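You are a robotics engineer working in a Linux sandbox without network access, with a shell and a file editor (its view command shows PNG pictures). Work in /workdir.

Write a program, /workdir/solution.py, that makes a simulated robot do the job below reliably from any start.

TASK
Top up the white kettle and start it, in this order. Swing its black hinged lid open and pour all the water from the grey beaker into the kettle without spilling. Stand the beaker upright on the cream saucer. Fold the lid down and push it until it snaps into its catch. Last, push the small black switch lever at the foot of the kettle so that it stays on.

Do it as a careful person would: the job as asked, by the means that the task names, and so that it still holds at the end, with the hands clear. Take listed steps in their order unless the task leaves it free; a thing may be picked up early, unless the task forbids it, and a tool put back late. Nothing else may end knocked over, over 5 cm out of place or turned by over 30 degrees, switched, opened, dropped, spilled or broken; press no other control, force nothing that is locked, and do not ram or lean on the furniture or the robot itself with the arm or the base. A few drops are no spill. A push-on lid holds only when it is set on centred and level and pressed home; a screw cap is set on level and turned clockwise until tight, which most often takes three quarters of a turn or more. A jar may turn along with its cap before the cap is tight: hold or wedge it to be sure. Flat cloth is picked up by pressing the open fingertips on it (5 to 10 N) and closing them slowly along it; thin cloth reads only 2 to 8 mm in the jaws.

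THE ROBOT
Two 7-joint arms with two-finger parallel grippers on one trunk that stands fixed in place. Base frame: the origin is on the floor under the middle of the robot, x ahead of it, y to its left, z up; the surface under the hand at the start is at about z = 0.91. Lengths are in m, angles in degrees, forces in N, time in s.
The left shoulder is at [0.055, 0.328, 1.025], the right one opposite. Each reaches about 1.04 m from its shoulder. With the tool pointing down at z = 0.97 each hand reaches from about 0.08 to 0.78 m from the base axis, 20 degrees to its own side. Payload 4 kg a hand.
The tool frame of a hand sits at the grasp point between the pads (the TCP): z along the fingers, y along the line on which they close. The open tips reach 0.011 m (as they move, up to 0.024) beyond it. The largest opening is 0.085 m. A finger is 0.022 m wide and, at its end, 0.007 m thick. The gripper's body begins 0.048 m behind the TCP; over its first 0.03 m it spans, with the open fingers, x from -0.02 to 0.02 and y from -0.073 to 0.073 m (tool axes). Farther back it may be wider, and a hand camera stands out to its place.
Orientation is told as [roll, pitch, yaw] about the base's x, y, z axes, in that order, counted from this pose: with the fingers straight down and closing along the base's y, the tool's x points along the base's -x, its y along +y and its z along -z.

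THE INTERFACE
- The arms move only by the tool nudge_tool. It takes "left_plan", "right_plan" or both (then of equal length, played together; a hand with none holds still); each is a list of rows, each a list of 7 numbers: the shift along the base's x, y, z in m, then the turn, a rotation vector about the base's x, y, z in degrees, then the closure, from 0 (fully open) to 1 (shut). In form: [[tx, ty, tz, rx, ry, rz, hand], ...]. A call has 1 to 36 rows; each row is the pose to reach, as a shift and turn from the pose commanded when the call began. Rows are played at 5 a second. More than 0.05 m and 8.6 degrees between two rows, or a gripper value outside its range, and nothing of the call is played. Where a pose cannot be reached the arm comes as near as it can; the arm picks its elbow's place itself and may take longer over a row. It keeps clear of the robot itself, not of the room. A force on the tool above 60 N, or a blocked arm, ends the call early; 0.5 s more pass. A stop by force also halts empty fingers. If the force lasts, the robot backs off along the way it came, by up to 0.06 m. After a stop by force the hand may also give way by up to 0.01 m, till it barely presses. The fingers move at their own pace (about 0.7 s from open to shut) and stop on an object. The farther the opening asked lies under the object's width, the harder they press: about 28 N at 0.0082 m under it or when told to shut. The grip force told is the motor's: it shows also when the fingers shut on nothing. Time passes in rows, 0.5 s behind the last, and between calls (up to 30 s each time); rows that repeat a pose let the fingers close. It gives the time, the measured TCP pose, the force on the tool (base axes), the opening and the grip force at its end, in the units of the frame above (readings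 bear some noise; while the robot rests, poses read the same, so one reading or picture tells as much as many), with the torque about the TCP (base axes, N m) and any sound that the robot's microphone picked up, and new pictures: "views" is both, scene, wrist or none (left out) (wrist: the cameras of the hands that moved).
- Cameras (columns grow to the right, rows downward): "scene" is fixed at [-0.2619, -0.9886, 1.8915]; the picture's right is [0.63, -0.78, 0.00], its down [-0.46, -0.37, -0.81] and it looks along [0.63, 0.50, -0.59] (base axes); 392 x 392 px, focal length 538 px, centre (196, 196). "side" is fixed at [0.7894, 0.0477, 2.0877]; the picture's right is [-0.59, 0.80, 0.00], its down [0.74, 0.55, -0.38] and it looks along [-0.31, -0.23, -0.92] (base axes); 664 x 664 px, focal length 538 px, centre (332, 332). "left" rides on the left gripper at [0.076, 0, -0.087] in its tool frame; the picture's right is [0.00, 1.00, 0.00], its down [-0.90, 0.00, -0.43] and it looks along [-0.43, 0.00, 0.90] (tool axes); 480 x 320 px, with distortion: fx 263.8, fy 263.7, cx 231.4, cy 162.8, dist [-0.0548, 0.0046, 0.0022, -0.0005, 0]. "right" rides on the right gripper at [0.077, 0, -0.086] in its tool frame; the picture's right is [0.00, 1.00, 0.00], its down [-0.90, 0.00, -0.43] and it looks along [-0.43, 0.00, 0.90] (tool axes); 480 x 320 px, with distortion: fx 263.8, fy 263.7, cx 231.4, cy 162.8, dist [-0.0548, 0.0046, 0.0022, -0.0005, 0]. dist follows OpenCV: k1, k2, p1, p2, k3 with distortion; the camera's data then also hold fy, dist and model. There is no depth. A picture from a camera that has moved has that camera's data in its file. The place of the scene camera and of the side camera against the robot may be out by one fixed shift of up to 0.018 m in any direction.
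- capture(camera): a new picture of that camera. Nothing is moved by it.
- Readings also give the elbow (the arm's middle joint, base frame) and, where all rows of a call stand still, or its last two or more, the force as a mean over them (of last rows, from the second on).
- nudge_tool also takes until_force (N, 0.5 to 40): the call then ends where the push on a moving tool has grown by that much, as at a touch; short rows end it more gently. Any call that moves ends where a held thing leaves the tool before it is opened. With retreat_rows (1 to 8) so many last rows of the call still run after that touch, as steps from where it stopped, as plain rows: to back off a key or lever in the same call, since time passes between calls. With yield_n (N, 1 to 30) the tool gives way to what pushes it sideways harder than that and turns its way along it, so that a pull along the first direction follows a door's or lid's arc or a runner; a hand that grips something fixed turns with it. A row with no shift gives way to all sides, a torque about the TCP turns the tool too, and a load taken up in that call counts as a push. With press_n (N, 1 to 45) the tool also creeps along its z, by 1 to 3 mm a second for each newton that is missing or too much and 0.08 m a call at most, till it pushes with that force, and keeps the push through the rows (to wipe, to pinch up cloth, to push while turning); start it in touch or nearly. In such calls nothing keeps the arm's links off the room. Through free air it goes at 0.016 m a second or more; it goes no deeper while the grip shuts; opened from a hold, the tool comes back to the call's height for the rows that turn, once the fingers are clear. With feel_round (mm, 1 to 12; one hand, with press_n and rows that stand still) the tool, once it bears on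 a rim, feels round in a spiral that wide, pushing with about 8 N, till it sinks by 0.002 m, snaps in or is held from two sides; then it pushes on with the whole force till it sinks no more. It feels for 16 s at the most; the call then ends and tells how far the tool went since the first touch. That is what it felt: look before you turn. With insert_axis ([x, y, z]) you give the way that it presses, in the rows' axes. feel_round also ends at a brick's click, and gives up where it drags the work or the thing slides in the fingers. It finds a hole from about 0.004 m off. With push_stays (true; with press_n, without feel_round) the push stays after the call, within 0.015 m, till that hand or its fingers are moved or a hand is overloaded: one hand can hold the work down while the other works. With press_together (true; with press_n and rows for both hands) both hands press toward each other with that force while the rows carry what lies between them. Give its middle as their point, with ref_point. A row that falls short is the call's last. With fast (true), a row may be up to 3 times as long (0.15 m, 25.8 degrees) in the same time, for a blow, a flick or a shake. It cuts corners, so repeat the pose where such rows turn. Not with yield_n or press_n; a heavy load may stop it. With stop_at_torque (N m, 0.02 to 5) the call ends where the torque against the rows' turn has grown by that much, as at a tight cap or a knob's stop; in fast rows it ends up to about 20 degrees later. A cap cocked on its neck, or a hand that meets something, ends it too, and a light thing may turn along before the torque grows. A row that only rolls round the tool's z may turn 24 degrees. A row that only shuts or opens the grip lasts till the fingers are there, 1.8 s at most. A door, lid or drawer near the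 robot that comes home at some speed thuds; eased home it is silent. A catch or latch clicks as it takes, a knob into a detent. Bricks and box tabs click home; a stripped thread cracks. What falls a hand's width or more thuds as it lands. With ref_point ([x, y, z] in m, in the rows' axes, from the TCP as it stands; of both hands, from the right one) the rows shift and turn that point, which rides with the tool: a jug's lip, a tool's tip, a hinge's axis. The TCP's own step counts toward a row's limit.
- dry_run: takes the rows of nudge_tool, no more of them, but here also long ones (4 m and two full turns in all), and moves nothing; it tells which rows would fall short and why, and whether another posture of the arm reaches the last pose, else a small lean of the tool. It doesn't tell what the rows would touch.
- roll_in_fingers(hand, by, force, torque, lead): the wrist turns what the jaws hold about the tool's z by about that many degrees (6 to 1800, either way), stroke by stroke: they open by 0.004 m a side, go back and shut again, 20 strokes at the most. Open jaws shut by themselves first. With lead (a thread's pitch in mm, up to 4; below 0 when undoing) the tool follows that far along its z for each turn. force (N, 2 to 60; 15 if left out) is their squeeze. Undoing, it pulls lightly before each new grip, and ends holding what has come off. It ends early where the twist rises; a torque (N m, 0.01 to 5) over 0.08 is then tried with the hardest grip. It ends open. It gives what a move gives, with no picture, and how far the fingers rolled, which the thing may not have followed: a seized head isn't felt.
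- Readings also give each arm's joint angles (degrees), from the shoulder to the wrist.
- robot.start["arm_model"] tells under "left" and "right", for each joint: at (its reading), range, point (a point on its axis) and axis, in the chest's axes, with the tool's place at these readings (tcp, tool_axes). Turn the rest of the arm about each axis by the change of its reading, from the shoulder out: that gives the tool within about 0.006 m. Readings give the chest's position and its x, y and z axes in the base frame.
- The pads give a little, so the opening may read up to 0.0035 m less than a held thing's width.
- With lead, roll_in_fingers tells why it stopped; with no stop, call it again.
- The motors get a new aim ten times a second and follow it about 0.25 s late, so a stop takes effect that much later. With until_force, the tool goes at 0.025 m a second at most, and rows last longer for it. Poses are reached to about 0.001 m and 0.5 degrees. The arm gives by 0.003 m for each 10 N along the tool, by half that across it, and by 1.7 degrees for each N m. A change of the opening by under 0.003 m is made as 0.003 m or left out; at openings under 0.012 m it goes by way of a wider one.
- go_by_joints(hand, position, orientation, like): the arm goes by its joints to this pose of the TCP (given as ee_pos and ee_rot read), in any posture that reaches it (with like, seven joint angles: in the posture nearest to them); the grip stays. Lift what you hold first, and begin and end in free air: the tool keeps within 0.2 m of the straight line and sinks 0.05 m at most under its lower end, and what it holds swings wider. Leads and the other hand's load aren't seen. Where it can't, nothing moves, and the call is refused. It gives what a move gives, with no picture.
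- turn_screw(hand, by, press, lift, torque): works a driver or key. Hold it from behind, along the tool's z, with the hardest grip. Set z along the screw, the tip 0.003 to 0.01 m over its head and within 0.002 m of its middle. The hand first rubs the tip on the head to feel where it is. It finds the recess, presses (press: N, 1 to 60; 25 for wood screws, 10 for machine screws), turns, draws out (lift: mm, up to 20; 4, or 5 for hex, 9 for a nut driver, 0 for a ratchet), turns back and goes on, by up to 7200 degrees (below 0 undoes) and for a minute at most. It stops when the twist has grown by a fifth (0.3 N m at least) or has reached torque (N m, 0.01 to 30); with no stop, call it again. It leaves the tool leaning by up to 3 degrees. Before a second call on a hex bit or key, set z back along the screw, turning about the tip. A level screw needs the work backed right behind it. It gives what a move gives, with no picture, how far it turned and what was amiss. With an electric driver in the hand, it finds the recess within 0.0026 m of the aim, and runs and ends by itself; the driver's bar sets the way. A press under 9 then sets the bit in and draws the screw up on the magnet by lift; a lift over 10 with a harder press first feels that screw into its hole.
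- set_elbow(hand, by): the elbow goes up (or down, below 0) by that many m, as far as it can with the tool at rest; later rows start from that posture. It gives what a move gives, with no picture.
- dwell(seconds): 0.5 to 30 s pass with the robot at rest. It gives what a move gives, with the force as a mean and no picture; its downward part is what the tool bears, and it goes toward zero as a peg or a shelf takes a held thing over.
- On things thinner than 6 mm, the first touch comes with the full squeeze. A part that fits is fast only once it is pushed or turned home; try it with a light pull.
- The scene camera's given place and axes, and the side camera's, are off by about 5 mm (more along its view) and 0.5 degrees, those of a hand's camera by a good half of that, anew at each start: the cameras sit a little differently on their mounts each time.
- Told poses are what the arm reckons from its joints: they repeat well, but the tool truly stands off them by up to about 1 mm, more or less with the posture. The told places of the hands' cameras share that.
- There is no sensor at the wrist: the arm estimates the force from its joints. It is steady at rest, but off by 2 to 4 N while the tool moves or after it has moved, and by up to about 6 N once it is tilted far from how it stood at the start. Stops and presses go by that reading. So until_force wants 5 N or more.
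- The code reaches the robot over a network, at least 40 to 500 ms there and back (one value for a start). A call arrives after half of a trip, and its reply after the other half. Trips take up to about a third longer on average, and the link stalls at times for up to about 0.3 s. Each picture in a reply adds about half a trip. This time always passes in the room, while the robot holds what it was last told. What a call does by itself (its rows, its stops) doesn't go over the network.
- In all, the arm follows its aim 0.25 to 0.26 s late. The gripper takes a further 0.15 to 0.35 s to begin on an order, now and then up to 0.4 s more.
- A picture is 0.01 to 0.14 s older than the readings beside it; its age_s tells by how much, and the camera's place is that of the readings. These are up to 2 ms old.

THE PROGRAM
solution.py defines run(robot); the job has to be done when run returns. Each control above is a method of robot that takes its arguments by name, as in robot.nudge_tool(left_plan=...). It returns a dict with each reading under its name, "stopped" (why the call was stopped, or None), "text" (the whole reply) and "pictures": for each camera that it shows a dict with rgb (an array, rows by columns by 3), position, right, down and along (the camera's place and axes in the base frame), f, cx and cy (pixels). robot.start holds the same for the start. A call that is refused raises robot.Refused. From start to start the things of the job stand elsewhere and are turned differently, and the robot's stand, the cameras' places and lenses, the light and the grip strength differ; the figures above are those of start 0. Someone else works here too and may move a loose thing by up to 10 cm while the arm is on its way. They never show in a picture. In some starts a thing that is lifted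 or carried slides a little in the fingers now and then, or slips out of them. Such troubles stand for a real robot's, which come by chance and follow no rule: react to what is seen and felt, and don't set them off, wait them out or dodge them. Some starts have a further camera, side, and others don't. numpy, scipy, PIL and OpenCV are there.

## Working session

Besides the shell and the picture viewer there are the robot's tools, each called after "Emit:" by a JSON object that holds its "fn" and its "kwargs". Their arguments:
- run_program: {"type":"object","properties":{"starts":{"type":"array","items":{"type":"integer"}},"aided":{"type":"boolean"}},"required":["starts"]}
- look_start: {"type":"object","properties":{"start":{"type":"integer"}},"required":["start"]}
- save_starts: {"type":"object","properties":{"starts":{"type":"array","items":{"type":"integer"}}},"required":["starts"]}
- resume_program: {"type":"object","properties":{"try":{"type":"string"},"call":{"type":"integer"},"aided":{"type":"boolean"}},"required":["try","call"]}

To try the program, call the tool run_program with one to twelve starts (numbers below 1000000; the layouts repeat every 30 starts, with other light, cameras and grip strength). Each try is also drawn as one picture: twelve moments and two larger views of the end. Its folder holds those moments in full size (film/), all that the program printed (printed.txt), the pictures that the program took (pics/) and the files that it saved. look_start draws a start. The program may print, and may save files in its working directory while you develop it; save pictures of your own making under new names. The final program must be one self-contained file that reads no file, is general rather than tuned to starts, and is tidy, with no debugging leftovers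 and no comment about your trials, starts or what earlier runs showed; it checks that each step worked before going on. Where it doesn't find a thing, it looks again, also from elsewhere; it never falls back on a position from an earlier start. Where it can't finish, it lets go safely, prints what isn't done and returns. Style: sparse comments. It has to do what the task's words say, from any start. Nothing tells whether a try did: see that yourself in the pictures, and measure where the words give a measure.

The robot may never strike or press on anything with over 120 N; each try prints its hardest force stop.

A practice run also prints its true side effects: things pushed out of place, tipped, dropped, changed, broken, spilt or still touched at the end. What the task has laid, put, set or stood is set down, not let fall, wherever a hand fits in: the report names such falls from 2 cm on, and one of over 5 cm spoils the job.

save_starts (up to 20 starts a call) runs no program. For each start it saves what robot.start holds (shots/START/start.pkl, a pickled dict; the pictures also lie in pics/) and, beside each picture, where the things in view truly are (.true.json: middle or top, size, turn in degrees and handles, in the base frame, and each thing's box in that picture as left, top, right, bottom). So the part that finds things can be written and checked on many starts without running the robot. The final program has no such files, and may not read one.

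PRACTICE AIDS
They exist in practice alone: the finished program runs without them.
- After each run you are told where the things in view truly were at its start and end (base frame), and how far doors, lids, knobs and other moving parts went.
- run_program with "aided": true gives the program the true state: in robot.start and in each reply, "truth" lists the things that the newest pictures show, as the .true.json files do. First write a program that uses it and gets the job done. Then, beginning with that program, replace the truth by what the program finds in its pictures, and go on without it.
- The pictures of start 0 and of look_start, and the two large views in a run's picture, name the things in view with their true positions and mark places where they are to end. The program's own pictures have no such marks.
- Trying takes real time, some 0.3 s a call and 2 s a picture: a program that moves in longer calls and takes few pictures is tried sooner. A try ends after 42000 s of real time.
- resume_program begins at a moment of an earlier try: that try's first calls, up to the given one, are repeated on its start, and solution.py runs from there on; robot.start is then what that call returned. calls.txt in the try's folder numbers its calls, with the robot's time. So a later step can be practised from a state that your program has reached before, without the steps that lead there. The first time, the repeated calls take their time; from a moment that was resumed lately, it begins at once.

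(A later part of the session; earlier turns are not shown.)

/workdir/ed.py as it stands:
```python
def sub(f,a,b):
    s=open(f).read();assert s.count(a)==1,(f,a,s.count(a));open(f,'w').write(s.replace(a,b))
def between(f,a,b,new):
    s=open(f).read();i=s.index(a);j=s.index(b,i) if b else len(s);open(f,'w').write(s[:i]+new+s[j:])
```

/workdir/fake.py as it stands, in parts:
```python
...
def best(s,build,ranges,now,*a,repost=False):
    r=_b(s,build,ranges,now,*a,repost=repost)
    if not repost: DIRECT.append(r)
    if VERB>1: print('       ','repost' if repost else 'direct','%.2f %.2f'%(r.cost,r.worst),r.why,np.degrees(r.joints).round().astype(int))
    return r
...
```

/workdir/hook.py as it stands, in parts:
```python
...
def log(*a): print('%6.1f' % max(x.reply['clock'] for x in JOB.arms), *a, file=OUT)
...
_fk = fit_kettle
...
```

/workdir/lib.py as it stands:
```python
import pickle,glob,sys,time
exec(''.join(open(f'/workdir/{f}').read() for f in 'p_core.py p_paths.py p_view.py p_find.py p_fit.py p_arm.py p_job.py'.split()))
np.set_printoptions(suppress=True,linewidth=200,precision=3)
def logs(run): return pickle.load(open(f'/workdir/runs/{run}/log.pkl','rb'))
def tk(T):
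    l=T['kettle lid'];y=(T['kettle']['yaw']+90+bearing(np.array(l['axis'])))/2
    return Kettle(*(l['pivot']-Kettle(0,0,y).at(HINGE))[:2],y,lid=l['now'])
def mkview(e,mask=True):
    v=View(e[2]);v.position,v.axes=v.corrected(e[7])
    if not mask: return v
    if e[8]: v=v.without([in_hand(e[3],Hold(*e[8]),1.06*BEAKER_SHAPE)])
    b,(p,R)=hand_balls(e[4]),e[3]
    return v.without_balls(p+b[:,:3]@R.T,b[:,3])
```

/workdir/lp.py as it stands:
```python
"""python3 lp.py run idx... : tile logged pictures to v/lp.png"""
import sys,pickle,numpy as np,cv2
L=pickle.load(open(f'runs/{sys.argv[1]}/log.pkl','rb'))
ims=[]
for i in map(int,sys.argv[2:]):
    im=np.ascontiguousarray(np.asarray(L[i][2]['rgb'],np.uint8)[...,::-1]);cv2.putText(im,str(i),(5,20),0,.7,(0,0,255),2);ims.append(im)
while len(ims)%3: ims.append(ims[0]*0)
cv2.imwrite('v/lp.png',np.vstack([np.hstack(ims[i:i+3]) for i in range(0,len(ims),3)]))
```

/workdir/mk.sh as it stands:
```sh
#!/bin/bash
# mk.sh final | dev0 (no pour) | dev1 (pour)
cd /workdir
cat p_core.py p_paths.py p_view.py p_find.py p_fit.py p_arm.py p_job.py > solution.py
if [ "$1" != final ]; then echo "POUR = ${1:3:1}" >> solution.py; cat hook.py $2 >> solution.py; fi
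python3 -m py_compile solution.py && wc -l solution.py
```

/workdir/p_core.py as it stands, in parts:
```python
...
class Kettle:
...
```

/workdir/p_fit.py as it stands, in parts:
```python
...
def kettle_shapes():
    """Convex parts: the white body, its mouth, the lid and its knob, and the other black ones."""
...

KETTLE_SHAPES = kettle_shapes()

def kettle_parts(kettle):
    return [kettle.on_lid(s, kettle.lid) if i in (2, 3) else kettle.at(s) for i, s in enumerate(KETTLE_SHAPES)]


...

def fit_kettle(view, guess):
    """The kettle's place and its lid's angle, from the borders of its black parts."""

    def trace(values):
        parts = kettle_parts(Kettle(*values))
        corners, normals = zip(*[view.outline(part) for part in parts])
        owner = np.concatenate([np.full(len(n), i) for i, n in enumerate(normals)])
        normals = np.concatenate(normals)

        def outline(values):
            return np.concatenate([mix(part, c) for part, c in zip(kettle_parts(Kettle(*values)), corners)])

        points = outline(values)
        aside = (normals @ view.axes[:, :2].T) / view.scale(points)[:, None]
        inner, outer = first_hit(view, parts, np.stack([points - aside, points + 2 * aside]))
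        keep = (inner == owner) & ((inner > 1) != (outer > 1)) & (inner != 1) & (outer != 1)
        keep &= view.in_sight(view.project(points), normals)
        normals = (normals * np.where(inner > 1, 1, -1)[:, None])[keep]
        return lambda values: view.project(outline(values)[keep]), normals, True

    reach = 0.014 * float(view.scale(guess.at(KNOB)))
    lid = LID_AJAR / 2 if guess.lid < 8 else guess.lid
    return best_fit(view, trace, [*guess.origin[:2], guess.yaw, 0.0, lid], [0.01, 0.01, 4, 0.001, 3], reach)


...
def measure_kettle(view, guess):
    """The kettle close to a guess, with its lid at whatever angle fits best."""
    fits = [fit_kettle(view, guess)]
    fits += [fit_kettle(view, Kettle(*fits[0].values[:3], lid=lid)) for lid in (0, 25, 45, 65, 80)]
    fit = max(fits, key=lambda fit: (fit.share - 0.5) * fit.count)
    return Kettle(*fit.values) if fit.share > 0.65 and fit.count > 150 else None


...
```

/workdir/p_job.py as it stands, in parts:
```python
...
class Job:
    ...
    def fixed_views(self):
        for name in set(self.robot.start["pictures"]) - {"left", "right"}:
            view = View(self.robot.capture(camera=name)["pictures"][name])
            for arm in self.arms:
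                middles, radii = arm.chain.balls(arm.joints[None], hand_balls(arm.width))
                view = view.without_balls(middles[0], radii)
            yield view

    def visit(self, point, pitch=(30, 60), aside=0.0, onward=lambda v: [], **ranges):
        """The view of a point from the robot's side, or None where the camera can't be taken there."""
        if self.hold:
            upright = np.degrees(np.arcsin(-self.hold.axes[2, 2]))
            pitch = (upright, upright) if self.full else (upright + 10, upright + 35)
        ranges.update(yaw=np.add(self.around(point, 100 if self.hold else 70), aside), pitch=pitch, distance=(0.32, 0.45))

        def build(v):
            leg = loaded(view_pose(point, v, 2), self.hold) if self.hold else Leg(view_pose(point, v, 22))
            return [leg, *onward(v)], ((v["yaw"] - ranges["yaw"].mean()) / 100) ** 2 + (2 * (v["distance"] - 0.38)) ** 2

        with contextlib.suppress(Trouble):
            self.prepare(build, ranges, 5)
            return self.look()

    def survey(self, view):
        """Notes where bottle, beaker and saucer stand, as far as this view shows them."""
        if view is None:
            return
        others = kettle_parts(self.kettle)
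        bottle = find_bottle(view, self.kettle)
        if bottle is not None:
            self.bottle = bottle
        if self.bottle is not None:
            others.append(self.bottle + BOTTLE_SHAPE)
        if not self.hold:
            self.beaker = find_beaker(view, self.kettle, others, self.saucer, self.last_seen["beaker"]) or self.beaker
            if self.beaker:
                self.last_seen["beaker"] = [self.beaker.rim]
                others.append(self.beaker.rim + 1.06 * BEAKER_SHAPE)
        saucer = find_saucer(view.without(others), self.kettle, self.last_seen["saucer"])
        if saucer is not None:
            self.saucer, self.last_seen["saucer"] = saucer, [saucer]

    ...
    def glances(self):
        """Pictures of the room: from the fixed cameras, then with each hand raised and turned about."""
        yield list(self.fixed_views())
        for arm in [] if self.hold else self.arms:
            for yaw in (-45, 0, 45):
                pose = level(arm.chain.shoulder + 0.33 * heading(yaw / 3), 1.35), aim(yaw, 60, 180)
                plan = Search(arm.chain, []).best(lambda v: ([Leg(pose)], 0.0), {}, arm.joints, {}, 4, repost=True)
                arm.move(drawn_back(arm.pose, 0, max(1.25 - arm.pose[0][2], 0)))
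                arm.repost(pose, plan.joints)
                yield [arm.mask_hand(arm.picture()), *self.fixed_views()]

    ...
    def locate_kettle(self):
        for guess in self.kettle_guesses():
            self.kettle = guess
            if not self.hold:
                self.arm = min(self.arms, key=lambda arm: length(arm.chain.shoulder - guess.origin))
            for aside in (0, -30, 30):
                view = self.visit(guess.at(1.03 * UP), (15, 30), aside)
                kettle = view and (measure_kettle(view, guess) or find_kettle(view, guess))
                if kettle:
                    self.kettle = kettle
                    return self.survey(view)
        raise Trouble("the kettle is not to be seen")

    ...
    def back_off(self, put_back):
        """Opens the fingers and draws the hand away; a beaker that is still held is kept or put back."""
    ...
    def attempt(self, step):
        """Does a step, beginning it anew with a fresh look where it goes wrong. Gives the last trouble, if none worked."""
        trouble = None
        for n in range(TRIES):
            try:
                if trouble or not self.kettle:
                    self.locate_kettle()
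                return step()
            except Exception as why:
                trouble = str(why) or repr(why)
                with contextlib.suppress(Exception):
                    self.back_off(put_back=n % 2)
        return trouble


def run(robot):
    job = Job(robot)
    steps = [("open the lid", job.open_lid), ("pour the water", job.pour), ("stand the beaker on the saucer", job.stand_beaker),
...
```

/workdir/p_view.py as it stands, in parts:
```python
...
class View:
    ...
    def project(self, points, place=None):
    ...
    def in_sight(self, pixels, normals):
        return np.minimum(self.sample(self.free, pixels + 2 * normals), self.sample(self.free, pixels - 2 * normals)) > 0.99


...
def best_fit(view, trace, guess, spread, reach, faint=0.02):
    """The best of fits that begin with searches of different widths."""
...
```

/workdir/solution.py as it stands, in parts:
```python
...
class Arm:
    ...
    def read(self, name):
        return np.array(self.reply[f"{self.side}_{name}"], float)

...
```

```bash
cd /workdir; sed -n '/INJECT blind/,/== shut_lid/p' runs/028_start57/out.txt | cut -c1-200; echo; sed -n '/== shut_lid/,/== switch_on/p' runs/028_start61/out.txt | cut -c1-260
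```

```text
 226.1 !! INJECT blind hold 0.018
 226.1 == stand_beaker
 226.1 == visit
 226.1     plan direct cost 0.12 worst 0.69 joint range {'set_yaw': -28.0, 'yaw': -5.0, 'pitch': 46.0, 'distance': 0.42} [-33  46 -95  90 114  90 -86]
 232.6   pic 21 stand_beaker/visit/look
 232.6     hold share 0.37 rim [ 26.9  -0.  -14.7] tilt 21.0 err [-1.1 -0.3  0.5] true tilt 20
 232.6     survey beaker [ 248.4 -363.3] z 1.0046 tilt 0.0 saucer [-0.7  1.3] bottle [ 0.032 -0.23 ]
 232.6     plan direct cost 0.08 worst 0.71 joint range {'set_yaw': -21.0} [ -46   36 -143  128   62   98 -109]
 239.2   pic 22 stand_beaker/hover/look
 239.2     hold share 0.37 rim [ 24.8  -0.1 -16. ] tilt 7.6 err [-0.6  0.9 -0.8] true tilt 8
 242.7   pic 23 stand_beaker
 242.7 saucer under True
 242.7 == set_down
 245.7     send {'until_force': 7} p [ 0.618 -0.257  0.986] F [-2.3  2.  -1.3] w 0.0707 stopped in row 6 (right hand): the force on the tool changed by as much as was asked; the commanded pose now lie
 249.8     send {'until_force': 7} p [ 0.618 -0.258  0.986] F [-2.3  0.5  0.1] w 0.0707 stopped in row 7 (right hand): the force on the tool changed by as much as was asked; the commanded pose now lie
 249.8     touch at 22.9 mm
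 252.0 !! TROUBLE the beaker did not touch down where it should @ stand_beaker/set_down
 252.0 == back_off
 253.8 == locate_kettle
 253.8 == visit
 253.8     plan direct cost 0.00 worst 1.00 reach {'yaw': -14.0, 'pitch': 42.0, 'distance': 0.381} [ -15   45  -72  122  116   92 -128]
 258.3   pic 24 locate_kettle/visit/look
 258.3     hold share 0.37 rim [ 24.6  -0.4 -16. ] tilt 13.4 err [-0.5  1.2  0.1] true tilt 13
 258.3     kettle share 0.92 n 111 lid 82.0 err [-0.8  2.6  0.4 -0.4  0.2] tilt 0
 258.3     kettle share 0.96 n 142 lid 2.3 err [  0.1   1.8  -1.    0.4 -79.5] tilt 0
 258.3     kettle share 0.93 n 111 lid 24.3 err [ -0.9   2.8   0.7  -0.7 -57.5] tilt 0
 258.3     kettle share 0.92 n 108 lid 45.0 err [ -0.8   2.7   0.5  -0.5 -36.8] tilt 0
 258.3     kettle share 0.92 n 108 lid 65.0 err [ -0.8   2.7   0.5  -0.5 -16.8] tilt 0
 258.3     kettle share 0.92 n 108 lid 80.0 err [-0.8  2.7  0.5 -0.5 -1.8] tilt 0
 258.3 == visit
 258.3     plan direct cost 0.00 worst 1.00 reach {'yaw': -43.0, 'pitch': 44.0, 'distance': 0.379} [ -73   44 -115   99   80   73  -58]
 263.8   pic 25 locate_kettle/visit/look
 263.8     hold share 0.36 rim [ 25.4   0.2 -16.1] tilt 14.9 err [ 0.3  1.2 -0.5] true tilt 14
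 263.8     kettle share 0.96 n 117 lid 82.2 err [-1.4  3.5  1.5 -0.7  0.4] tilt 0
 263.8     kettle share 0.91 n 148 lid 3.8 err [ -1.2   3.4   1.3  -0.7 -78. ] tilt 0
 263.8     kettle share 0.95 n 118 lid 25.0 err [ -1.4   3.6   1.5  -0.7 -56.8] tilt 0
 263.8     kettle share 0.95 n 118 lid 45.0 err [ -1.4   3.6   1.5  -0.7 -36.8] tilt 0
 263.8     kettle share 0.95 n 118 lid 65.0 err [ -1.4   3.6   1.5  -0.7 -16.8] tilt 0
 263.8     kettle share 0.95 n 118 lid 80.0 err [-1.4  3.6  1.5 -0.7 -1.8] tilt 0
 263.8 == visit
 263.8     plan direct cost 0.00 worst 0.99 reach {'yaw': 16.0, 'pitch': 44.0, 'distance': 0.379} [-22  36 -76  74  81  95 -88]
 270.4   pic 26 locate_kettle/visit/look
 270.4     hold share 0.36 rim [ 23.3  -0.1 -17.7] tilt 10.3 err [-0.4  1.  -0. ] true tilt 11
 270.4     kettle share 0.91 n 79 lid 81.7 err [-0.4  1.7  0.   0.3 -0.1] tilt 0
 270.4     kettle share 0.88 n 112 lid 4.3 err [ -0.2   1.6  -0.2   0.7 -77.5] tilt 0
 270.4     kettle share 0.87 n 84 lid 25.0 err [ -0.2   1.6  -0.1   0.2 -56.8] tilt 0
 270.4     kettle share 0.86 n 81 lid 45.0 err [ -0.2   1.6  -0.1   0.2 -36.8] tilt 0
 270.4     kettle share 0.89 n 80 lid 65.4 err [ -0.1   1.5  -0.1   0.1 -16.4] tilt 0
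 270.4     kettle share 0.91 n 79 lid 79.8 err [-0.3  1.6 -0.   0.3 -2. ] tilt 0
 270.4 == visit
 270.4     plan direct cost 0.00 worst 1.00 reach {'yaw': -14.0, 'pitch': 46.0, 'distance': 0.38} [ -77   64 -123   73   66   80    5]
 277.3   pic 27 locate_kettle/visit/look
 277.3     hold share 0.36 rim [ 24.   -0.  -17.6] tilt 15.4 err [-1.5  1.   0.6] true tilt 13
 277.3     kettle share 0.89 n 104 lid 82.5 err [-0.6  2.8  0.3 -0.2  0.7] tilt 0
 277.3     kettle share 0.90 n 148 lid 0.4 err [  1.8   0.2  -1.8  -0.2 -81.4] tilt 0
 277.3     kettle share 0.89 n 105 lid 24.4 err [ -1.3   3.3   0.9  -0.3 -57.4] tilt 0
 277.3     kettle share 0.89 n 104 lid 45.0 err [ -0.9   3.    0.5  -0.1 -36.8] tilt 0
 277.3     kettle share 0.89 n 102 lid 65.1 err [ -1.    3.2   0.6  -0.1 -16.7] tilt 0
 277.3     kettle share 0.89 n 104 lid 80.2 err [-1.3  3.4  0.7 -0.1 -1.6] tilt 0
 277.3 == visit
 277.3     plan direct cost 0.00 worst 1.00 reach {'yaw': -44.0, 'pitch': 46.0, 'distance': 0.378} [ -69   42 -109   88   72   75  -48]
 282.8   pic 28 locate_kettle/visit/look
 282.8     hold share 0.34 rim [ 23.8   0.1 -19.8] tilt 12.3 err [-3.1  3.8  0.8] true tilt 6
 282.8     kettle share 0.96 n 109 lid 82.2 err [-1.3  4.   1.3 -0.6  0.4] tilt 0
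 282.8     kettle share 0.95 n 126 lid 3.3 err [ -1.3   4.1   1.3  -0.5 -78.5] tilt 0
 282.8     kettle share 0.95 n 115 lid 24.7 err [ -2.5   5.2   2.2  -0.4 -57.1] tilt 0
 282.8     kettle share 0.97 n 110 lid 44.9 err [ -1.9   4.8   1.7  -0.4 -36.9] tilt 0
 282.8     kettle share 0.95 n 110 lid 65.4 err [ -2.    4.8   1.8  -0.4 -16.4] tilt 0
 282.8     kettle share 0.97 n 108 lid 80.0 err [-1.9  4.8  1.8 -0.4 -1.8] tilt 0
 282.8 == visit
 282.8     plan direct cost 0.00 worst 1.00 reach {'yaw': 15.0, 'pitch': 47.0, 'distance': 0.378} [-20  37 -74  67  80  95 -82]
 289.4   pic 29 locate_kettle/visit/look
 289.4     hold share 0.39 rim [ 22.6  -0.4 -19.3] tilt 9.0 err [-0.5  1.2 -0.2] true tilt 7
 289.4     kettle share 0.94 n 80 lid 80.8 err [-0.4  1.9  0.2  0.3 -1. ] tilt 0
 289.4     kettle share 0.81 n 110 lid 2.7 err [ -0.3  -0.8  -1.   -0.2 -79.1] tilt 0
 289.4     kettle share 0.84 n 79 lid 25.2 err [ -0.7   1.8   0.3   0.2 -56.6] tilt 0
 289.4     kettle share 0.83 n 76 lid 45.0 err [ -0.7   1.8   0.3   0.1 -36.8] tilt 0
 289.4     kettle share 0.89 n 76 lid 66.2 err [ -0.6   0.9  -0.2   0.  -15.6] tilt 0
 289.4     kettle share 0.94 n 80 lid 79.3 err [-0.6  1.9  0.3  0.3 -2.5] tilt 0
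 289.4 !! TROUBLE the kettle is not to be seen @ locate_kettle
 289.4 == back_off
 294.0     plan direct cost 0.00 worst 1.00 reach {'set_yaw': 5.0} [ -73   60 -118   65   63   83    7]
 297.9   pic 30 back_off/hover/look
 297.9     hold share 0.34 rim [ 21.3   0.4 -19.3] tilt 16.1 err [-0.3  0.8 -0.1] true tilt 17
 301.7 == set_down
 303.8     send {'until_force': 7} p [ 0.582 -0.599  0.984] F [-2.9  3.7 -0.7] w 0.0707 stopped in row 6 (right hand): the force on the tool changed by as much as was asked; the commanded pose now lie
 308.2     send {'until_force': 7} p [ 0.583 -0.599  0.984] F [-3.3  3.6 -0.1] w 0.0707 stopped in row 8 (right hand): the force on the tool changed by as much as was asked; the commanded pose now lie
 308.2     touch at 27.8 mm
 314.8 == locate_kettle
 314.8 == visit
 314.8     plan direct cost 0.00 worst 1.00 reach {'yaw': -15.0, 'pitch': 21.0, 'distance': 0.381} [-106   76 -122  113   78   45  -15]
 317.8   pic 31 locate_kettle/visit/look
 317.8     kettle share 0.82 n 338 lid 82.2 err [-0.8  1.9  0.2 -1.1  0.4] tilt 0
 317.8     kettle share 0.82 n 338 lid 82.1 err [-0.8  1.8  0.2 -1.1  0.3] tilt 0
 317.8     kettle share 0.82 n 339 lid 82.1 err [-0.9  1.8  0.2 -1.1  0.3] tilt 0
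 317.8     survey beaker [-33.6   4.7] z 1.0046 tilt 0.0 saucer [-0.7  1.3] bottle [ 0.038 -0.218]
 317.8 == stand_beaker
 317.8   pic 32 stand_beaker/beaker_is_on_saucer/locate_anew/look
 317.8     survey beaker None None saucer [-0.7  1.3] bottle [ 0.039 -0.219]
 317.8 == visit
 317.8     plan direct cost 0.00 worst 1.00 reach {'yaw': -27.0, 'pitch': 43.0, 'distance': 0.38} [ -76   45 -107  114  111   58  -84]
 324.6   pic 33 stand_beaker/beaker_is_on_saucer/locate_anew/locate/visit/look
 324.6     survey beaker [0.2 1.3] z 1.0043 tilt 0.0 saucer [-0.7  1.3] bottle [ 0.039 -0.219]
 324.6   pic 34 stand_beaker/beaker_is_on_saucer/locate_anew/look
 324.6     survey beaker [0.2 1.3] z 1.0042 tilt 0.0 saucer None bottle [ 0.039 -0.219]
 324.6 == visit
 324.6     plan direct cost 0.00 worst 1.00 reach {'yaw': 7.0, 'pitch': 49.0, 'distance': 0.381} [ -99   44 -129  114   76   75  -66]
 329.6   pic 35 stand_beaker/beaker_is_on_saucer/locate_anew/locate/visit/look
 329.6     survey beaker [0.2 1.3] z 1.0042 tilt 0.0 saucer [-1.6  1.8] bottle [ 0.039 -0.219]
 329.6   pic 36 stand_beaker/beaker_is_on_saucer/look
 329.6     survey beaker [0.2 1.3] z 1.0042 tilt 0.0 saucer [-1.7  1.7] bottle [ 0.039 -0.219]
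 329.6 == fetch_beaker
 329.6   pic 37 stand_beaker/fetch_beaker/locate_anew/look
 329.6     survey beaker None None saucer [-1.7  1.7] bottle [ 0.039 -0.219]
 329.6 == visit
 329.6     plan direct cost 0.00 worst 1.00 reach {'yaw': -26.0, 'pitch': 38.0, 'distance': 0.38} [ -69   35 -124  104   61   70  -53]
 335.6   pic 38 stand_beaker/fetch_beaker/locate_anew/locate/visit/look
 335.6     survey beaker [0.2 1.3] z 1.0042 tilt 0.0 saucer [-1.7  1.7] bottle [ 0.039 -0.219]
 335.6     plan direct cost 0.08 worst 1.00 reach {'yaw': -5.0, 'pitch': 32.0, 'set_yaw': 63.0, 'way': 21.0, 'way_end': -11.0, 'lean': 22.0, 'height': 0.025} [ -99   44 -126  119   82   69  -71]
 340.5   pic 39 stand_beaker/fetch_beaker/look
 340.5     survey beaker [0.7 1.6] z 1.0039 tilt 0.0 saucer [-1.7  1.7] bottle [ 0.037 -0.226]
 343.8   pic 40 stand_beaker/fetch_beaker/look
 343.8     survey beaker [0.2 1.5] z 1.0043 tilt 0.0 saucer [-1.7  1.7] bottle [ 0.037 -0.226]
 353.0   pic 41 stand_beaker/fetch_beaker/look
 353.0     hold share 0.41 rim [ 27.9  -0.2 -14.2] tilt 0.8 err [-0.1  0.7 -0.7] true tilt 0
 353.0 == visit
 353.0     plan direct cost 0.00 worst 1.00 reach {'set_yaw': 56.0, 'yaw': 7.0, 'pitch': 68.0, 'distance': 0.382} [ -84   72 -110  106  101   55  -41]
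 360.4   pic 42 stand_beaker/visit/look
 360.4     hold share 0.41 rim [ 28.3   0.2 -14.1] tilt 36.1 err [-1.2  0.4  0.3] true tilt 36
 360.4     survey beaker [ 173.2 -321.5] z 1.0043 tilt 0.0 saucer [-1.8  1.6] bottle [ 0.037 -0.226]
 360.4     plan direct cost 0.00 worst 1.00 reach {'set_yaw': 56.0} [ -60   36 -119   92   49   89  -47]
 366.5   pic 43 stand_beaker/hover/look
 366.5     hold share 0.38 rim [ 27.7  -0.2 -14.4] tilt 0.2 err [-1.2  0.4  0.3] true tilt 0
 370.1   pic 44 stand_beaker
 370.1 saucer under True
 370.1 == set_down
 375.4     send {'until_force': 7} p [ 0.619 -0.261  0.98 ] F [-1.6  3.2  2.1] w 0.0712 stopped in row 17 (right hand): the force on the tool changed by as much as was asked; the commanded pose now li
 375.4     touch at 0.0 mm
 382.2   pic 45 stand_beaker/beaker_is_on_saucer/locate_anew/look
 382.2     survey beaker [0.3 2.2] z 1.0084 tilt 0.2 saucer [-1.2  1.5] bottle [ 0.037 -0.226]
 382.2   pic 46 stand_beaker/beaker_is_on_saucer/locate_anew/look
 382.2     survey beaker [0.7 3. ] z 1.0058 tilt 0.0 saucer [-1.3  1.4] bottle [ 0.037 -0.226]
 382.2   pic 47 stand_beaker/beaker_is_on_saucer/look
 382.2     survey beaker [0.1 2.3] z 1.0085 tilt 0.2 saucer [-1.3  1.4] bottle [ 0.037 -0.226]
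 382.2 == shut_lid

 294.6 == shut_lid
 294.6     plan direct cost 0.07 worst 0.88 reach {'steep': 46.0, 'yaw': 23.0, 'pitch': 35.0} [ -58   64 -101   69   19   77   59]
 301.3   pic 34 shut_lid/approach/check_kettle/look
 301.3     kettle share 0.83 n 284 lid -7.4 err [  2.2   0.7   0.   -0.5 -89.2] tilt 0
 304.9   pic 35 shut_lid/approach/check_kettle/look
 304.9     kettle share 0.60 n 134 lid -0.2 err [ -2.5   2.6   2.2  -0.5 -82. ] tilt 0
 307.7 !! TROUBLE the arm fell short @ shut_lid/follow
 307.7 == back_off
 314.0 !! TROUBLE the arm fell short @ back_off
 314.0 == locate_kettle
 314.0 == visit
 314.0     plan direct cost 0.19 worst 0.63 whip {'yaw': -23.0, 'pitch': 18.0, 'distance': 0.45} [-15  37 -41  23  44  83 -19]
 314.0     plan repost cost 0.01 worst 0.99 straight wrist {'yaw': -7.0, 'pitch': 30.0, 'distance': 0.391} [ 20  -5  37 105 -21  21  27]
 319.0     repost off by 1 miss 0.001 
 319.0     plan direct cost 0.00 worst 0.99 straight wrist {'yaw': -9.0, 'pitch': 30.0, 'distance': 0.399} [ 19  -4  36 105 -21  21  27]
 321.2   pic 36 locate_kettle/visit/look
 321.2     kettle share 0.84 n 300 lid -4.1 err [  1.7   0.4  -0.2   0.  -85.9] tilt 0
 321.2     kettle share 0.87 n 326 lid -1.6 err [  1.7   0.5  -0.1  -0.1 -83.4] tilt 0
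 321.2     kettle share 0.87 n 334 lid 82.4 err [ 1.9 -0.  -0.5 -0.4  0.6] tilt 0
 321.2     kettle share 0.85 n 334 lid 82.7 err [ 2.1  0.  -0.3 -0.9  0.9] tilt 0
 321.2     survey beaker [1.1 2.1] z 1.0100 tilt 0.5 saucer [0.8 1.8] bottle [ 0.041 -0.221]
 321.2 == shut_lid
 321.2 == swing_lid
 321.2     plan direct cost 0.05 worst 0.97 whip {'yaw': -4.0, 'pitch': 40.0} [ 16  -5  31 104 -12  21  16]
 329.1   pic 37 shut_lid/swing_lid/approach/check_kettle/look
 329.1     kettle share 0.97 n 302 lid 82.3 err [-0.1 -0.2 -0.4  0.   0.5] tilt 0
 331.9   pic 38 shut_lid/swing_lid/approach/check_kettle/look
 331.9     kettle share 0.87 n 245 lid 81.6 err [-0.9 -0.7 -0.6  0.2 -0.2] tilt 0
 351.1   pic 39 shut_lid/swing_lid/see_lid/look
 351.1     kettle share 0.83 n 328 lid 2.5 err [ 1.7 -0.8 -0.3  0.3 -0.4] tilt 0
 351.1     kettle share 0.83 n 326 lid 2.4 err [ 1.7 -0.8 -0.3  0.3 -0.5] tilt 0
 351.1     kettle share 0.82 n 327 lid 3.9 err [ 1.5 -0.9 -0.2 -0.6  1. ] tilt 0
 351.1     survey beaker [1.1 2.1] z 1.0100 tilt 0.5 saucer [0.8 1.8] bottle [ 0.041 -0.217]
 351.1     plan direct cost 0.03 worst 0.96 shelf {'steep': 46.0, 'yaw': -4.0, 'pitch': 35.0} [ 44  47 104  46 -40  81 -23]
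 355.6   pic 40 shut_lid/approach/check_kettle/look
 355.6     kettle share 0.83 n 340 lid 2.5 err [ 1.6 -1.  -0.4  0.1 -0.4] tilt 0
 358.7   pic 41 shut_lid/approach/check_kettle/look
 358.7     kettle share 0.93 n 149 lid 3.3 err [ 0.4 -0.2  0.2  0.6  0.4] tilt 0
 366.4     send {'until_force': 15} p [ 0.798 -0.47   1.177] F [-0.5  0.3  1.6] w 0.0 heard: click | stopped in row 14 (right hand): the force on the tool changed by as much as was asked; the commanded pose now lies on the row's line, a
 366.4     pushed to 0.9 mm
 371.0   pic 42 shut_lid/see_lid/look
 371.0     kettle share 0.91 n 341 lid -0.5 err [ 1.6 -0.6 -0.3  0.2 -0.5] tilt 0
 371.0     kettle share 0.91 n 342 lid -0.5 err [ 1.6 -0.6 -0.3  0.2 -0.5] tilt 0
 371.0     kettle share 0.90 n 344 lid 0.5 err [ 1.4 -0.7 -0.2 -0.4  0.5] tilt 0
 371.0     survey beaker [1.1 2.1] z 1.0100 tilt 0.5 saucer [0.8 1.8] bottle [ 0.041 -0.217]
 371.0 == switch_on
```

```bash
cd /workdir; export OMP_NUM_THREADS=1 OPENBLAS_NUM_THREADS=1; python3 - <<'EOF'
from lib import *
L=logs('028_start61')
for i in range(30,37): e=L[i];print(i,e[0],np.degrees(e[6]).round(),e[3][0],e[3][1][:,2])
EOF
python3 lp.py 028_start61 33 34 35 36 37 39; grep -n "30[0-9]\.\|31[0-9]\." runs/028_start61/calls.txt; ls runs/028_start61/film
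```

```text
30 stand_beaker [-54.  76. -92.  88.  29.  54.  59.] [ 0.604 -0.229  0.988] [ 0.175  0.832 -0.527]
31 stand_beaker/beaker_is_on_saucer/locate_anew/look [ -58.   64. -101.   69.   19.   77.   59.] [ 0.586 -0.314  1.153] [ 0.178  0.832 -0.525]
32 stand_beaker/beaker_is_on_saucer/locate_anew/look [ -58.   64. -101.   69.   19.   77.   59.] [ 0.586 -0.314  1.153] [ 0.178  0.832 -0.525]
33 stand_beaker/beaker_is_on_saucer/look [ -58.   64. -101.   69.   19.   77.   59.] [ 0.586 -0.314  1.153] [ 0.178  0.832 -0.525]
34 shut_lid/approach/check_kettle/look [-39.  14. -48.  78.  40.  46. -38.] [ 0.676 -0.432  1.272] [ 0.766 -0.266 -0.585]
35 shut_lid/approach/check_kettle/look [-27.  33. -45.  52.  45.  63. -31.] [ 0.767 -0.462  1.225] [ 0.66  -0.235 -0.713]
36 locate_kettle/visit/look [ 16.  -5.  31. 104. -12.  21.  16.] [ 0.595 -0.456  1.234] [ 0.855 -0.129 -0.503]
112:112 301.3 s nudge_tool
113:113 301.7 s capture
114:114 304.9 s nudge_tool
115:115 305.2 s capture
116:116 307.7 s nudge_tool
117:117 310.8 s nudge_tool
118:118 314.0 s nudge_tool
119:119 319.0 s go_by_joints
00_0s.png
01_20s.png
02_50s.png
03_68s.png
04_98s.png
05_118s.png
06_169s.png
07_200s.png
08_241s.png
09_278s.png
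10_349s.png
11_396s.png
```

View /workdir/v/lp.png

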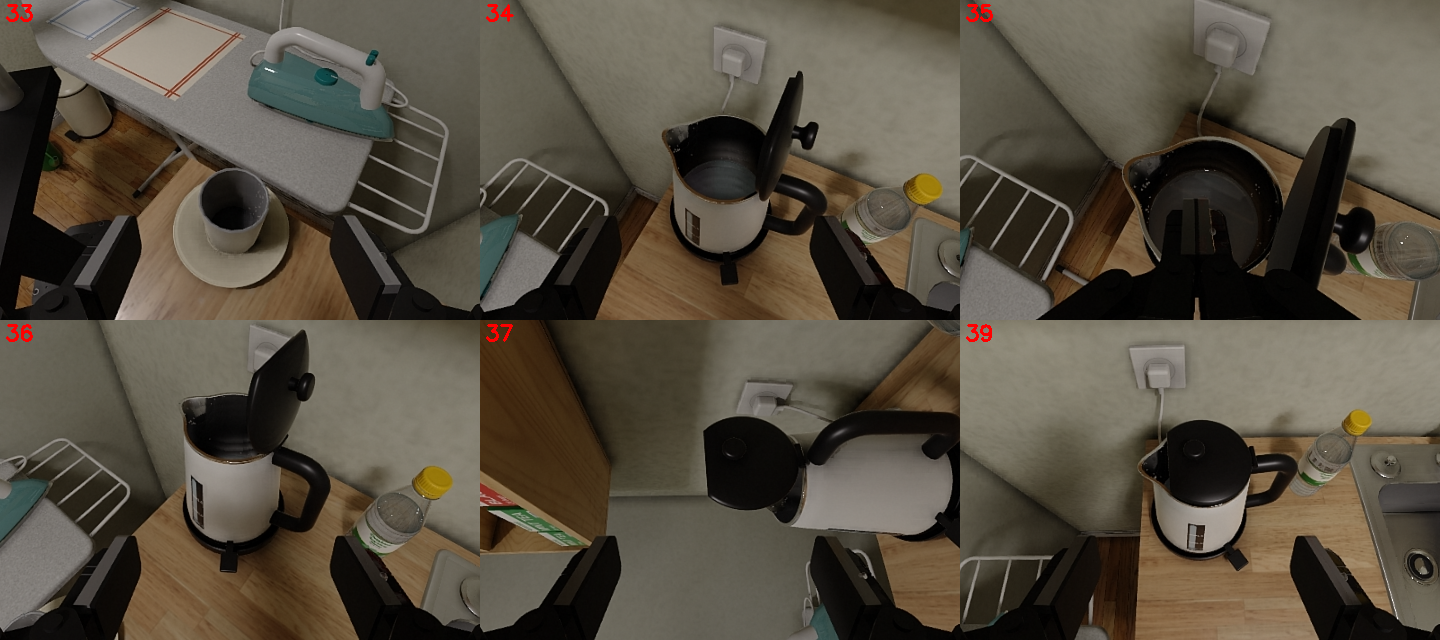

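```bash
cd /workdir; export OMP_NUM_THREADS=1 OPENBLAS_NUM_THREADS=1; python3 - <<'EOF'
from ed import *
sub('p_fit.py','def fit_kettle(view, guess):','def fit_kettle(view, guess, lid_only=False):')
sub('p_fit.py','''        keep &= view.in_sight(view.project(points), normals)
        normals = (normals * np.where''','''        keep &= view.in_sight(view.project(points), normals) & (np.isin(owner, LID_PARTS) | (not lid_only))
        normals = (normals * np.where''')
sub('p_fit.py','''    return best_fit(view, trace, [*guess.origin[:2], guess.yaw, 0.0, lid], [0.01, 0.01, 4, 0.001, 3], reach)''',
'''    spread = [0.0005, 0.0005, 0.3, 0.0005, 3] if lid_only else [0.01, 0.01, 4, 0.001, 3]
    return best_fit(view, trace, [*guess.origin[:2], guess.yaw, 0.0, lid], spread, reach)''')
sub('p_fit.py','KETTLE_SHAPES = kettle_shapes()','KETTLE_SHAPES, LID_PARTS = kettle_shapes(), (2, 3)')
sub('p_fit.py','if i in (2, 3) else','if i in LID_PARTS else')
EOF
cat > t28.py <<'EOF'
from lib import *
for run in sys.argv[1:]:
    run=run.split('/')[-1]
    for i,e in enumerate(logs(run)):
        if len(e)<9 or e[8] or 'kettle lid' not in e[5] or not ('see_lid' in e[0] or 'locate_kettle' in e[0]): continue
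        v=mkview(e);k=tk(e[5]);p=fit_kettle(v,Kettle(*k.origin[:2],k.yaw,lid=0 if i%2 else 80)).values[:3]
        fs=[fit_kettle(v,Kettle(*p,lid=l),True) for l in (25,45,65,80)]
        print(run[4:],i,'true %3.0f'%k.lid,' | '.join('%3.0f %.2f %3d'%(f.values[4],f.share,f.count) for f in fs),flush=True)
EOF
(python3 t28.py runs/028* runs/027* runs/025* runs/024* > o1.txt &) ; python3 t28.py runs/026* runs/019* > o2.txt; sleep 5; cat o1.txt o2.txt | awk '$4>40' | sort -k18,18n | head -14; echo; cat o1.txt o2.txt | awk '$4<40' | sort -k18,18nr | head -8;  echo; cat o1.txt o2.txt | awk '$4<40' | sort -k10,10nr | head -6; echo; cat o1.txt o2.txt | awk '$4<40' | sort -k6,6nr | head -6; cat o1.txt o2.txt | sort -k19,19n | head -5; cat o1.txt o2.txt | wc -l
```

```text
start41 5 true  82   8 0.25  83 |  37 0.15  61 |  66 0.11  91 |  82 0.51 109
start43 6 true  82   6 0.43  84 |  43 0.05  64 |  66 0.10  82 |  81 0.52 113
start58 5 true  82  28 0.27  64 |  42 0.05  63 |  66 0.11  82 |  82 0.61 112
start37 5 true  82   7 0.28  81 |  44 0.05  66 |  66 0.10  93 |  82 0.64 116
start42 5 true  82  21 0.22  64 |  44 0.06  64 |  66 0.08  95 |  82 0.64 118
start59 5 true  82  22 0.20  61 |  45 0.07  60 |  66 0.10  90 |  83 0.65 111
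start40 6 true  82  22 0.24  62 |  44 0.05  63 |  66 0.07  94 |  82 0.68 116
start52 5 true  82   4 0.37  81 |  44 0.05  61 |  66 0.08  93 |  82 0.68 114
start44 5 true  82   5 0.37  81 |  44 0.05  61 |  65 0.14  91 |  82 0.69 110
start47 7 true  82  28 0.17  60 |  35 0.23  60 |  65 0.14  92 |  82 0.69 110
start48 5 true  82   0 0.49  78 |  44 0.08  61 |  65 0.12  92 |  82 0.70 115
start50 5 true  82  29 0.32  59 |  45 0.07  60 |  67 0.16  94 |  82 0.70 110
start53 5 true  82  22 0.20  59 |  49 0.11  62 |  66 0.16  94 |  82 0.70 114
start61 36 true  82  20 0.12  75 |  45 0.00  77 |  82 0.70  89 |  82 0.70  90

start35 0 true  -0  21 0.23  77 |  31 0.01  75 |  65 0.01  80 |  86 0.17  89
start53 0 true  -0  21 0.23  77 |  43 0.00  71 |  64 0.01  82 |  84 0.15  88
start33 0 true  -0  23 0.20  79 |  38 0.03  75 |  65 0.01  93 |  83 0.14  95
start48 0 true  -0  21 0.19  74 |  46 0.01  81 |  63 0.02  82 |  83 0.14  87
start57 0 true  -0  21 0.25  76 |  45 0.00  80 |  65 0.02  85 |  85 0.14  90
start60 0 true  -0  26 0.19  77 |  31 0.07  75 |  63 0.04  92 |  80 0.14  94
start57 0 true  -0  20 0.27  75 |  45 0.00  76 |  62 0.02  84 |  86 0.13  89
start61 0 true  -0  22 0.28  80 |  45 0.01  82 |  66 0.02  90 |  86 0.13  95

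start48 26 true  -0   1 1.00  87 |  42 0.26  70 |  60 0.03  71 |  75 0.05 104
start48 23 true   3   4 0.98  84 |  37 0.23  66 |  66 0.07  76 |  76 0.08  95
start33 23 true  -0   2 0.76  88 |  38 0.20  66 |  56 0.11  73 |  80 0.04 119
start47 0 true  -0   1 1.00  80 |  40 0.20  69 |  62 0.04 100 |  80 0.00  98
start50 0 true  -0   1 1.00  84 |  43 0.14  70 |  63 0.06 103 |  80 0.00 108
start57 53 true  -0   0 0.99  87 |  37 0.14  66 |  67 0.08 101 |  82 0.03 118

start34 23 true  -0   1 1.00  81 |  45 0.03  66 |  65 0.01 114 |  81 0.02  91
start35 24 true  -0   1 1.00  84 |  44 0.07  68 |  64 0.05  98 |  79 0.01 118
start47 0 true  -0   1 1.00  80 |  40 0.20  69 |  62 0.04 100 |  80 0.00  98
start48 26 true  -0   1 1.00  87 |  42 0.26  70 |  60 0.03  71 |  75 0.05 104
start50 0 true  -0   1 1.00  84 |  43 0.14  70 |  63 0.06 103 |  80 0.00 108
start60 25 true   3   4 1.00  80 |  44 0.05  60 |  65 0.04  90 |  79 0.02 108
start40 0 true  -0  24 0.00  21 |  45 0.00  24 |  65 0.00  12 |  80 0.00  10
start43 0 true  -0  25 0.11  27 |  45 0.09  33 |  65 0.00  29 |  80 0.00  30
start41 30 true  82  21 0.14  64 |  45 0.04  55 |  82 0.98  46 |  82 0.98  46
start54 0 true  -0  19 0.29  72 |  45 0.00  75 |  65 0.03  64 |  81 0.04  70
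start54 0 true  -0  19 0.29  72 |  45 0.00  75 |  65 0.03  66 |  81 0.04  70
145
```

```bash
cd /workdir; export OMP_NUM_THREADS=1 OPENBLAS_NUM_THREADS=1; python3 - <<'EOF'
from ed import *
sub('p_fit.py','''    """The kettle close to a guess, with its lid at whatever angle fits best."""
''','''    """The kettle close to a guess. Its open mouth looks much like the shut lid, so a lid seen raised counts first."""
''')
sub('p_fit.py','''    fit = max(fits, key=lambda fit: (fit.share - 0.5) * fit.count)
''','''    raised = [fit for fit in fits if fit.values[4] > 35 and fit_kettle(view, Kettle(*fit.values), lid_only=True).share > 0.42]
    fit = max(raised or fits, key=lambda fit: (fit.share - 0.5) * fit.count)
''')
sub('p_job.py','''            pitch = (upright, upright) if self.full else (upright + 10, upright + 35)''','''            pitch = upright + 10, upright + 35''')
sub('p_job.py','for arm in [] if self.hold else self.arms:','for arm in self.arms:')
sub('p_job.py','''            if not self.hold:
                self.arm = min(''','''            self.arm = min(''')
sub('p_job.py','''                if trouble or not self.kettle:''','''                if not self.kettle or trouble and not self.hold:''')
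sub('hook.py','''def fit_kettle(view, guess):
    f = _fk(view, guess); s = \'\'''','''def fit_kettle(view, guess, lid_only=False):
    f = _fk(view, guess, lid_only); s = \'\'
    if lid_only:
        if f.share > 0.25: log('    lid only %.2f n %d at %.0f' % (f.share, f.count, f.values[4]))
        return f''')
EOF
cat > t29.py <<'EOF'
from lib import *
for run in sys.argv[1:]:
    run=run.split('/')[-1]
    for i,e in enumerate(logs(run)):
        if len(e)<9 or e[8] or 'kettle lid' not in e[5] or not ('see_lid' in e[0] or 'locate_kettle' in e[0]): continue
        v=mkview(e);k=tk(e[5]);m=measure_kettle(v,Kettle(*k.origin[:2],k.yaw,lid=0 if k.lid>40 else 80))
        f=m and fit_kettle(v,m,True)
        print(run[4:],i,'true %3.0f'%k.lid,m and 'got %5.1f err %5.1f lidshare %.2f'%(m.lid,abs(m.lid-k.lid),f.share),flush=True)
EOF
(python3 t29.py runs/028* runs/027* runs/025* runs/024* > o1.txt &) ; python3 t29.py runs/026* runs/019* > o2.txt; sleep 15; cat o1.txt o2.txt | grep None; cat o1.txt o2.txt | sort -k8,8nr | head -6;  cat o1.txt o2.txt | awk '$4>40' | sort -k10,10n | head -6; cat o1.txt o2.txt | wc -l
```

```text
start40 0 true  -0 None
start43 0 true  -0 None
start51 25 true   3 got  -0.8 err   3.7 lidshare 0.78
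start49 23 true   3 got  -0.5 err   3.4 lidshare 0.69
start55 23 true   3 got  -0.5 err   3.4 lidshare 0.69
start34 20 true   3 got  -0.1 err   2.9 lidshare 0.74
start53 23 true   3 got   0.2 err   2.6 lidshare 0.74
start54 23 true   3 got   1.4 err   1.5 lidshare 0.79
start37 5 true  82 got  81.3 err   0.7 lidshare 0.63
start58 5 true  82 got  81.4 err   0.4 lidshare 0.63
start42 5 true  82 got  81.8 err   0.0 lidshare 0.64
start59 5 true  82 got  82.5 err   0.5 lidshare 0.66
start52 5 true  82 got  81.6 err   0.1 lidshare 0.67
start40 6 true  82 got  81.9 err   0.1 lidshare 0.68
146
```

```bash
cd /workdir; export OMP_NUM_THREADS=1 OPENBLAS_NUM_THREADS=1; python3 - <<'EOF'
from ed import *
sub('p_job.py','''                    self.back_off(put_back=n % 2)
        return trouble
''','''                    self.back_off(put_back=n % 2)
        if self.hold:
            with contextlib.suppress(Exception):
                self.back_off(put_back=True)
        return trouble
''')
EOF
./mk.sh final; python3 - <<'EOF'
import ast,re,collections
s=open('solution.py').read();t=ast.parse(s)
names=set()
for n in ast.walk(t):
    if isinstance(n,(ast.FunctionDef,ast.ClassDef)): names.add(n.name)
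    if isinstance(n,ast.Name) and isinstance(n.ctx,ast.Store): names.add(n.id)
    if isinstance(n,ast.Attribute) and isinstance(n.ctx,ast.Store): names.add(n.attr)
    if isinstance(n,(ast.Import,ast.ImportFrom)): names|={a.asname or a.name for a in n.names}
    if isinstance(n,ast.arg): names.add(n.arg)
print([n for n in names if len(re.findall(r'\b'+n+r'\b',s))<2])
for f in ast.walk(t):
    if isinstance(f,ast.FunctionDef):
        st={n.id for n in ast.walk(f) if isinstance(n,ast.Name) and isinstance(n.ctx,ast.Store)}|{a.arg for a in f.args.args}
        ld={n.id for n in ast.walk(f) if isinstance(n,ast.Name) and isinstance(n.ctx,ast.Load)}
        if st-ld-{'_','self'}: print(f.name,st-ld-{'_','self'})
print(max(map(len,s.split('\n'))),[i+1 for i,l in enumerate(s.split('\n')) if len(l)>125])
EOF
grep -n "#\|print" solution.py; python3 fake.py 2 5 11
```

```text
1491 solution.py
['run']
bottle_score {'kettle'}
131 [549, 909, 1184, 1436, 1484]
23:# Kettle frame: origin on the floor under its axis, y towards the spout, x towards its back.
38:# ---------------------------------------------------------------- geometry
102:# ---------------------------------------------------------------- clearance: distances of points, given as columns
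168:# ---------------------------------------------------------------- arm model and path search
213:# A straight piece of path: its end pose, the jaws' opening, what the fingers (or the whole hand) may come
214:# close to, and points of a held thing in the tool frame.
309:# ---------------------------------------------------------------- the paths of the job
321:# A standing beaker: the middle of its rim, and its axis. A held one: that point and its axes in the tool frame.
453:# ---------------------------------------------------------------- pictures
612:# ---------------------------------------------------------------- finding things roughly
724:# ---------------------------------------------------------------- measuring things by their outlines
726:# Straight pieces of an open finger's silhouette in the tool frame (mm), with the background to their left.
956:# ---------------------------------------------------------------- one arm with its camera
1065:# ---------------------------------------------------------------- the job
1079:    # ------------------------------------------------------------ planning
1124:    # ------------------------------------------------------------ looking
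1247:    # ------------------------------------------------------------ the lid
1325:    # ------------------------------------------------------------ the beaker
1432:    # ------------------------------------------------------------ the switch
1489:            print(f"Stopped: {trouble}. Not done: {', '.join(name for name, _ in steps[done:])}.")
1491:    print("Done: the kettle is topped up, shut and on, and the beaker stands on the saucer.")
5 OK t30 rep 3 pry_l:0.64(43) fetch:0.76 pour:0.83 visit:0.48strai swing:0.53 switc:0.54
11 OK t31 rep 3 pry_l:0.82(64) fetch:1.00 pour:0.96 switc:0.53
```

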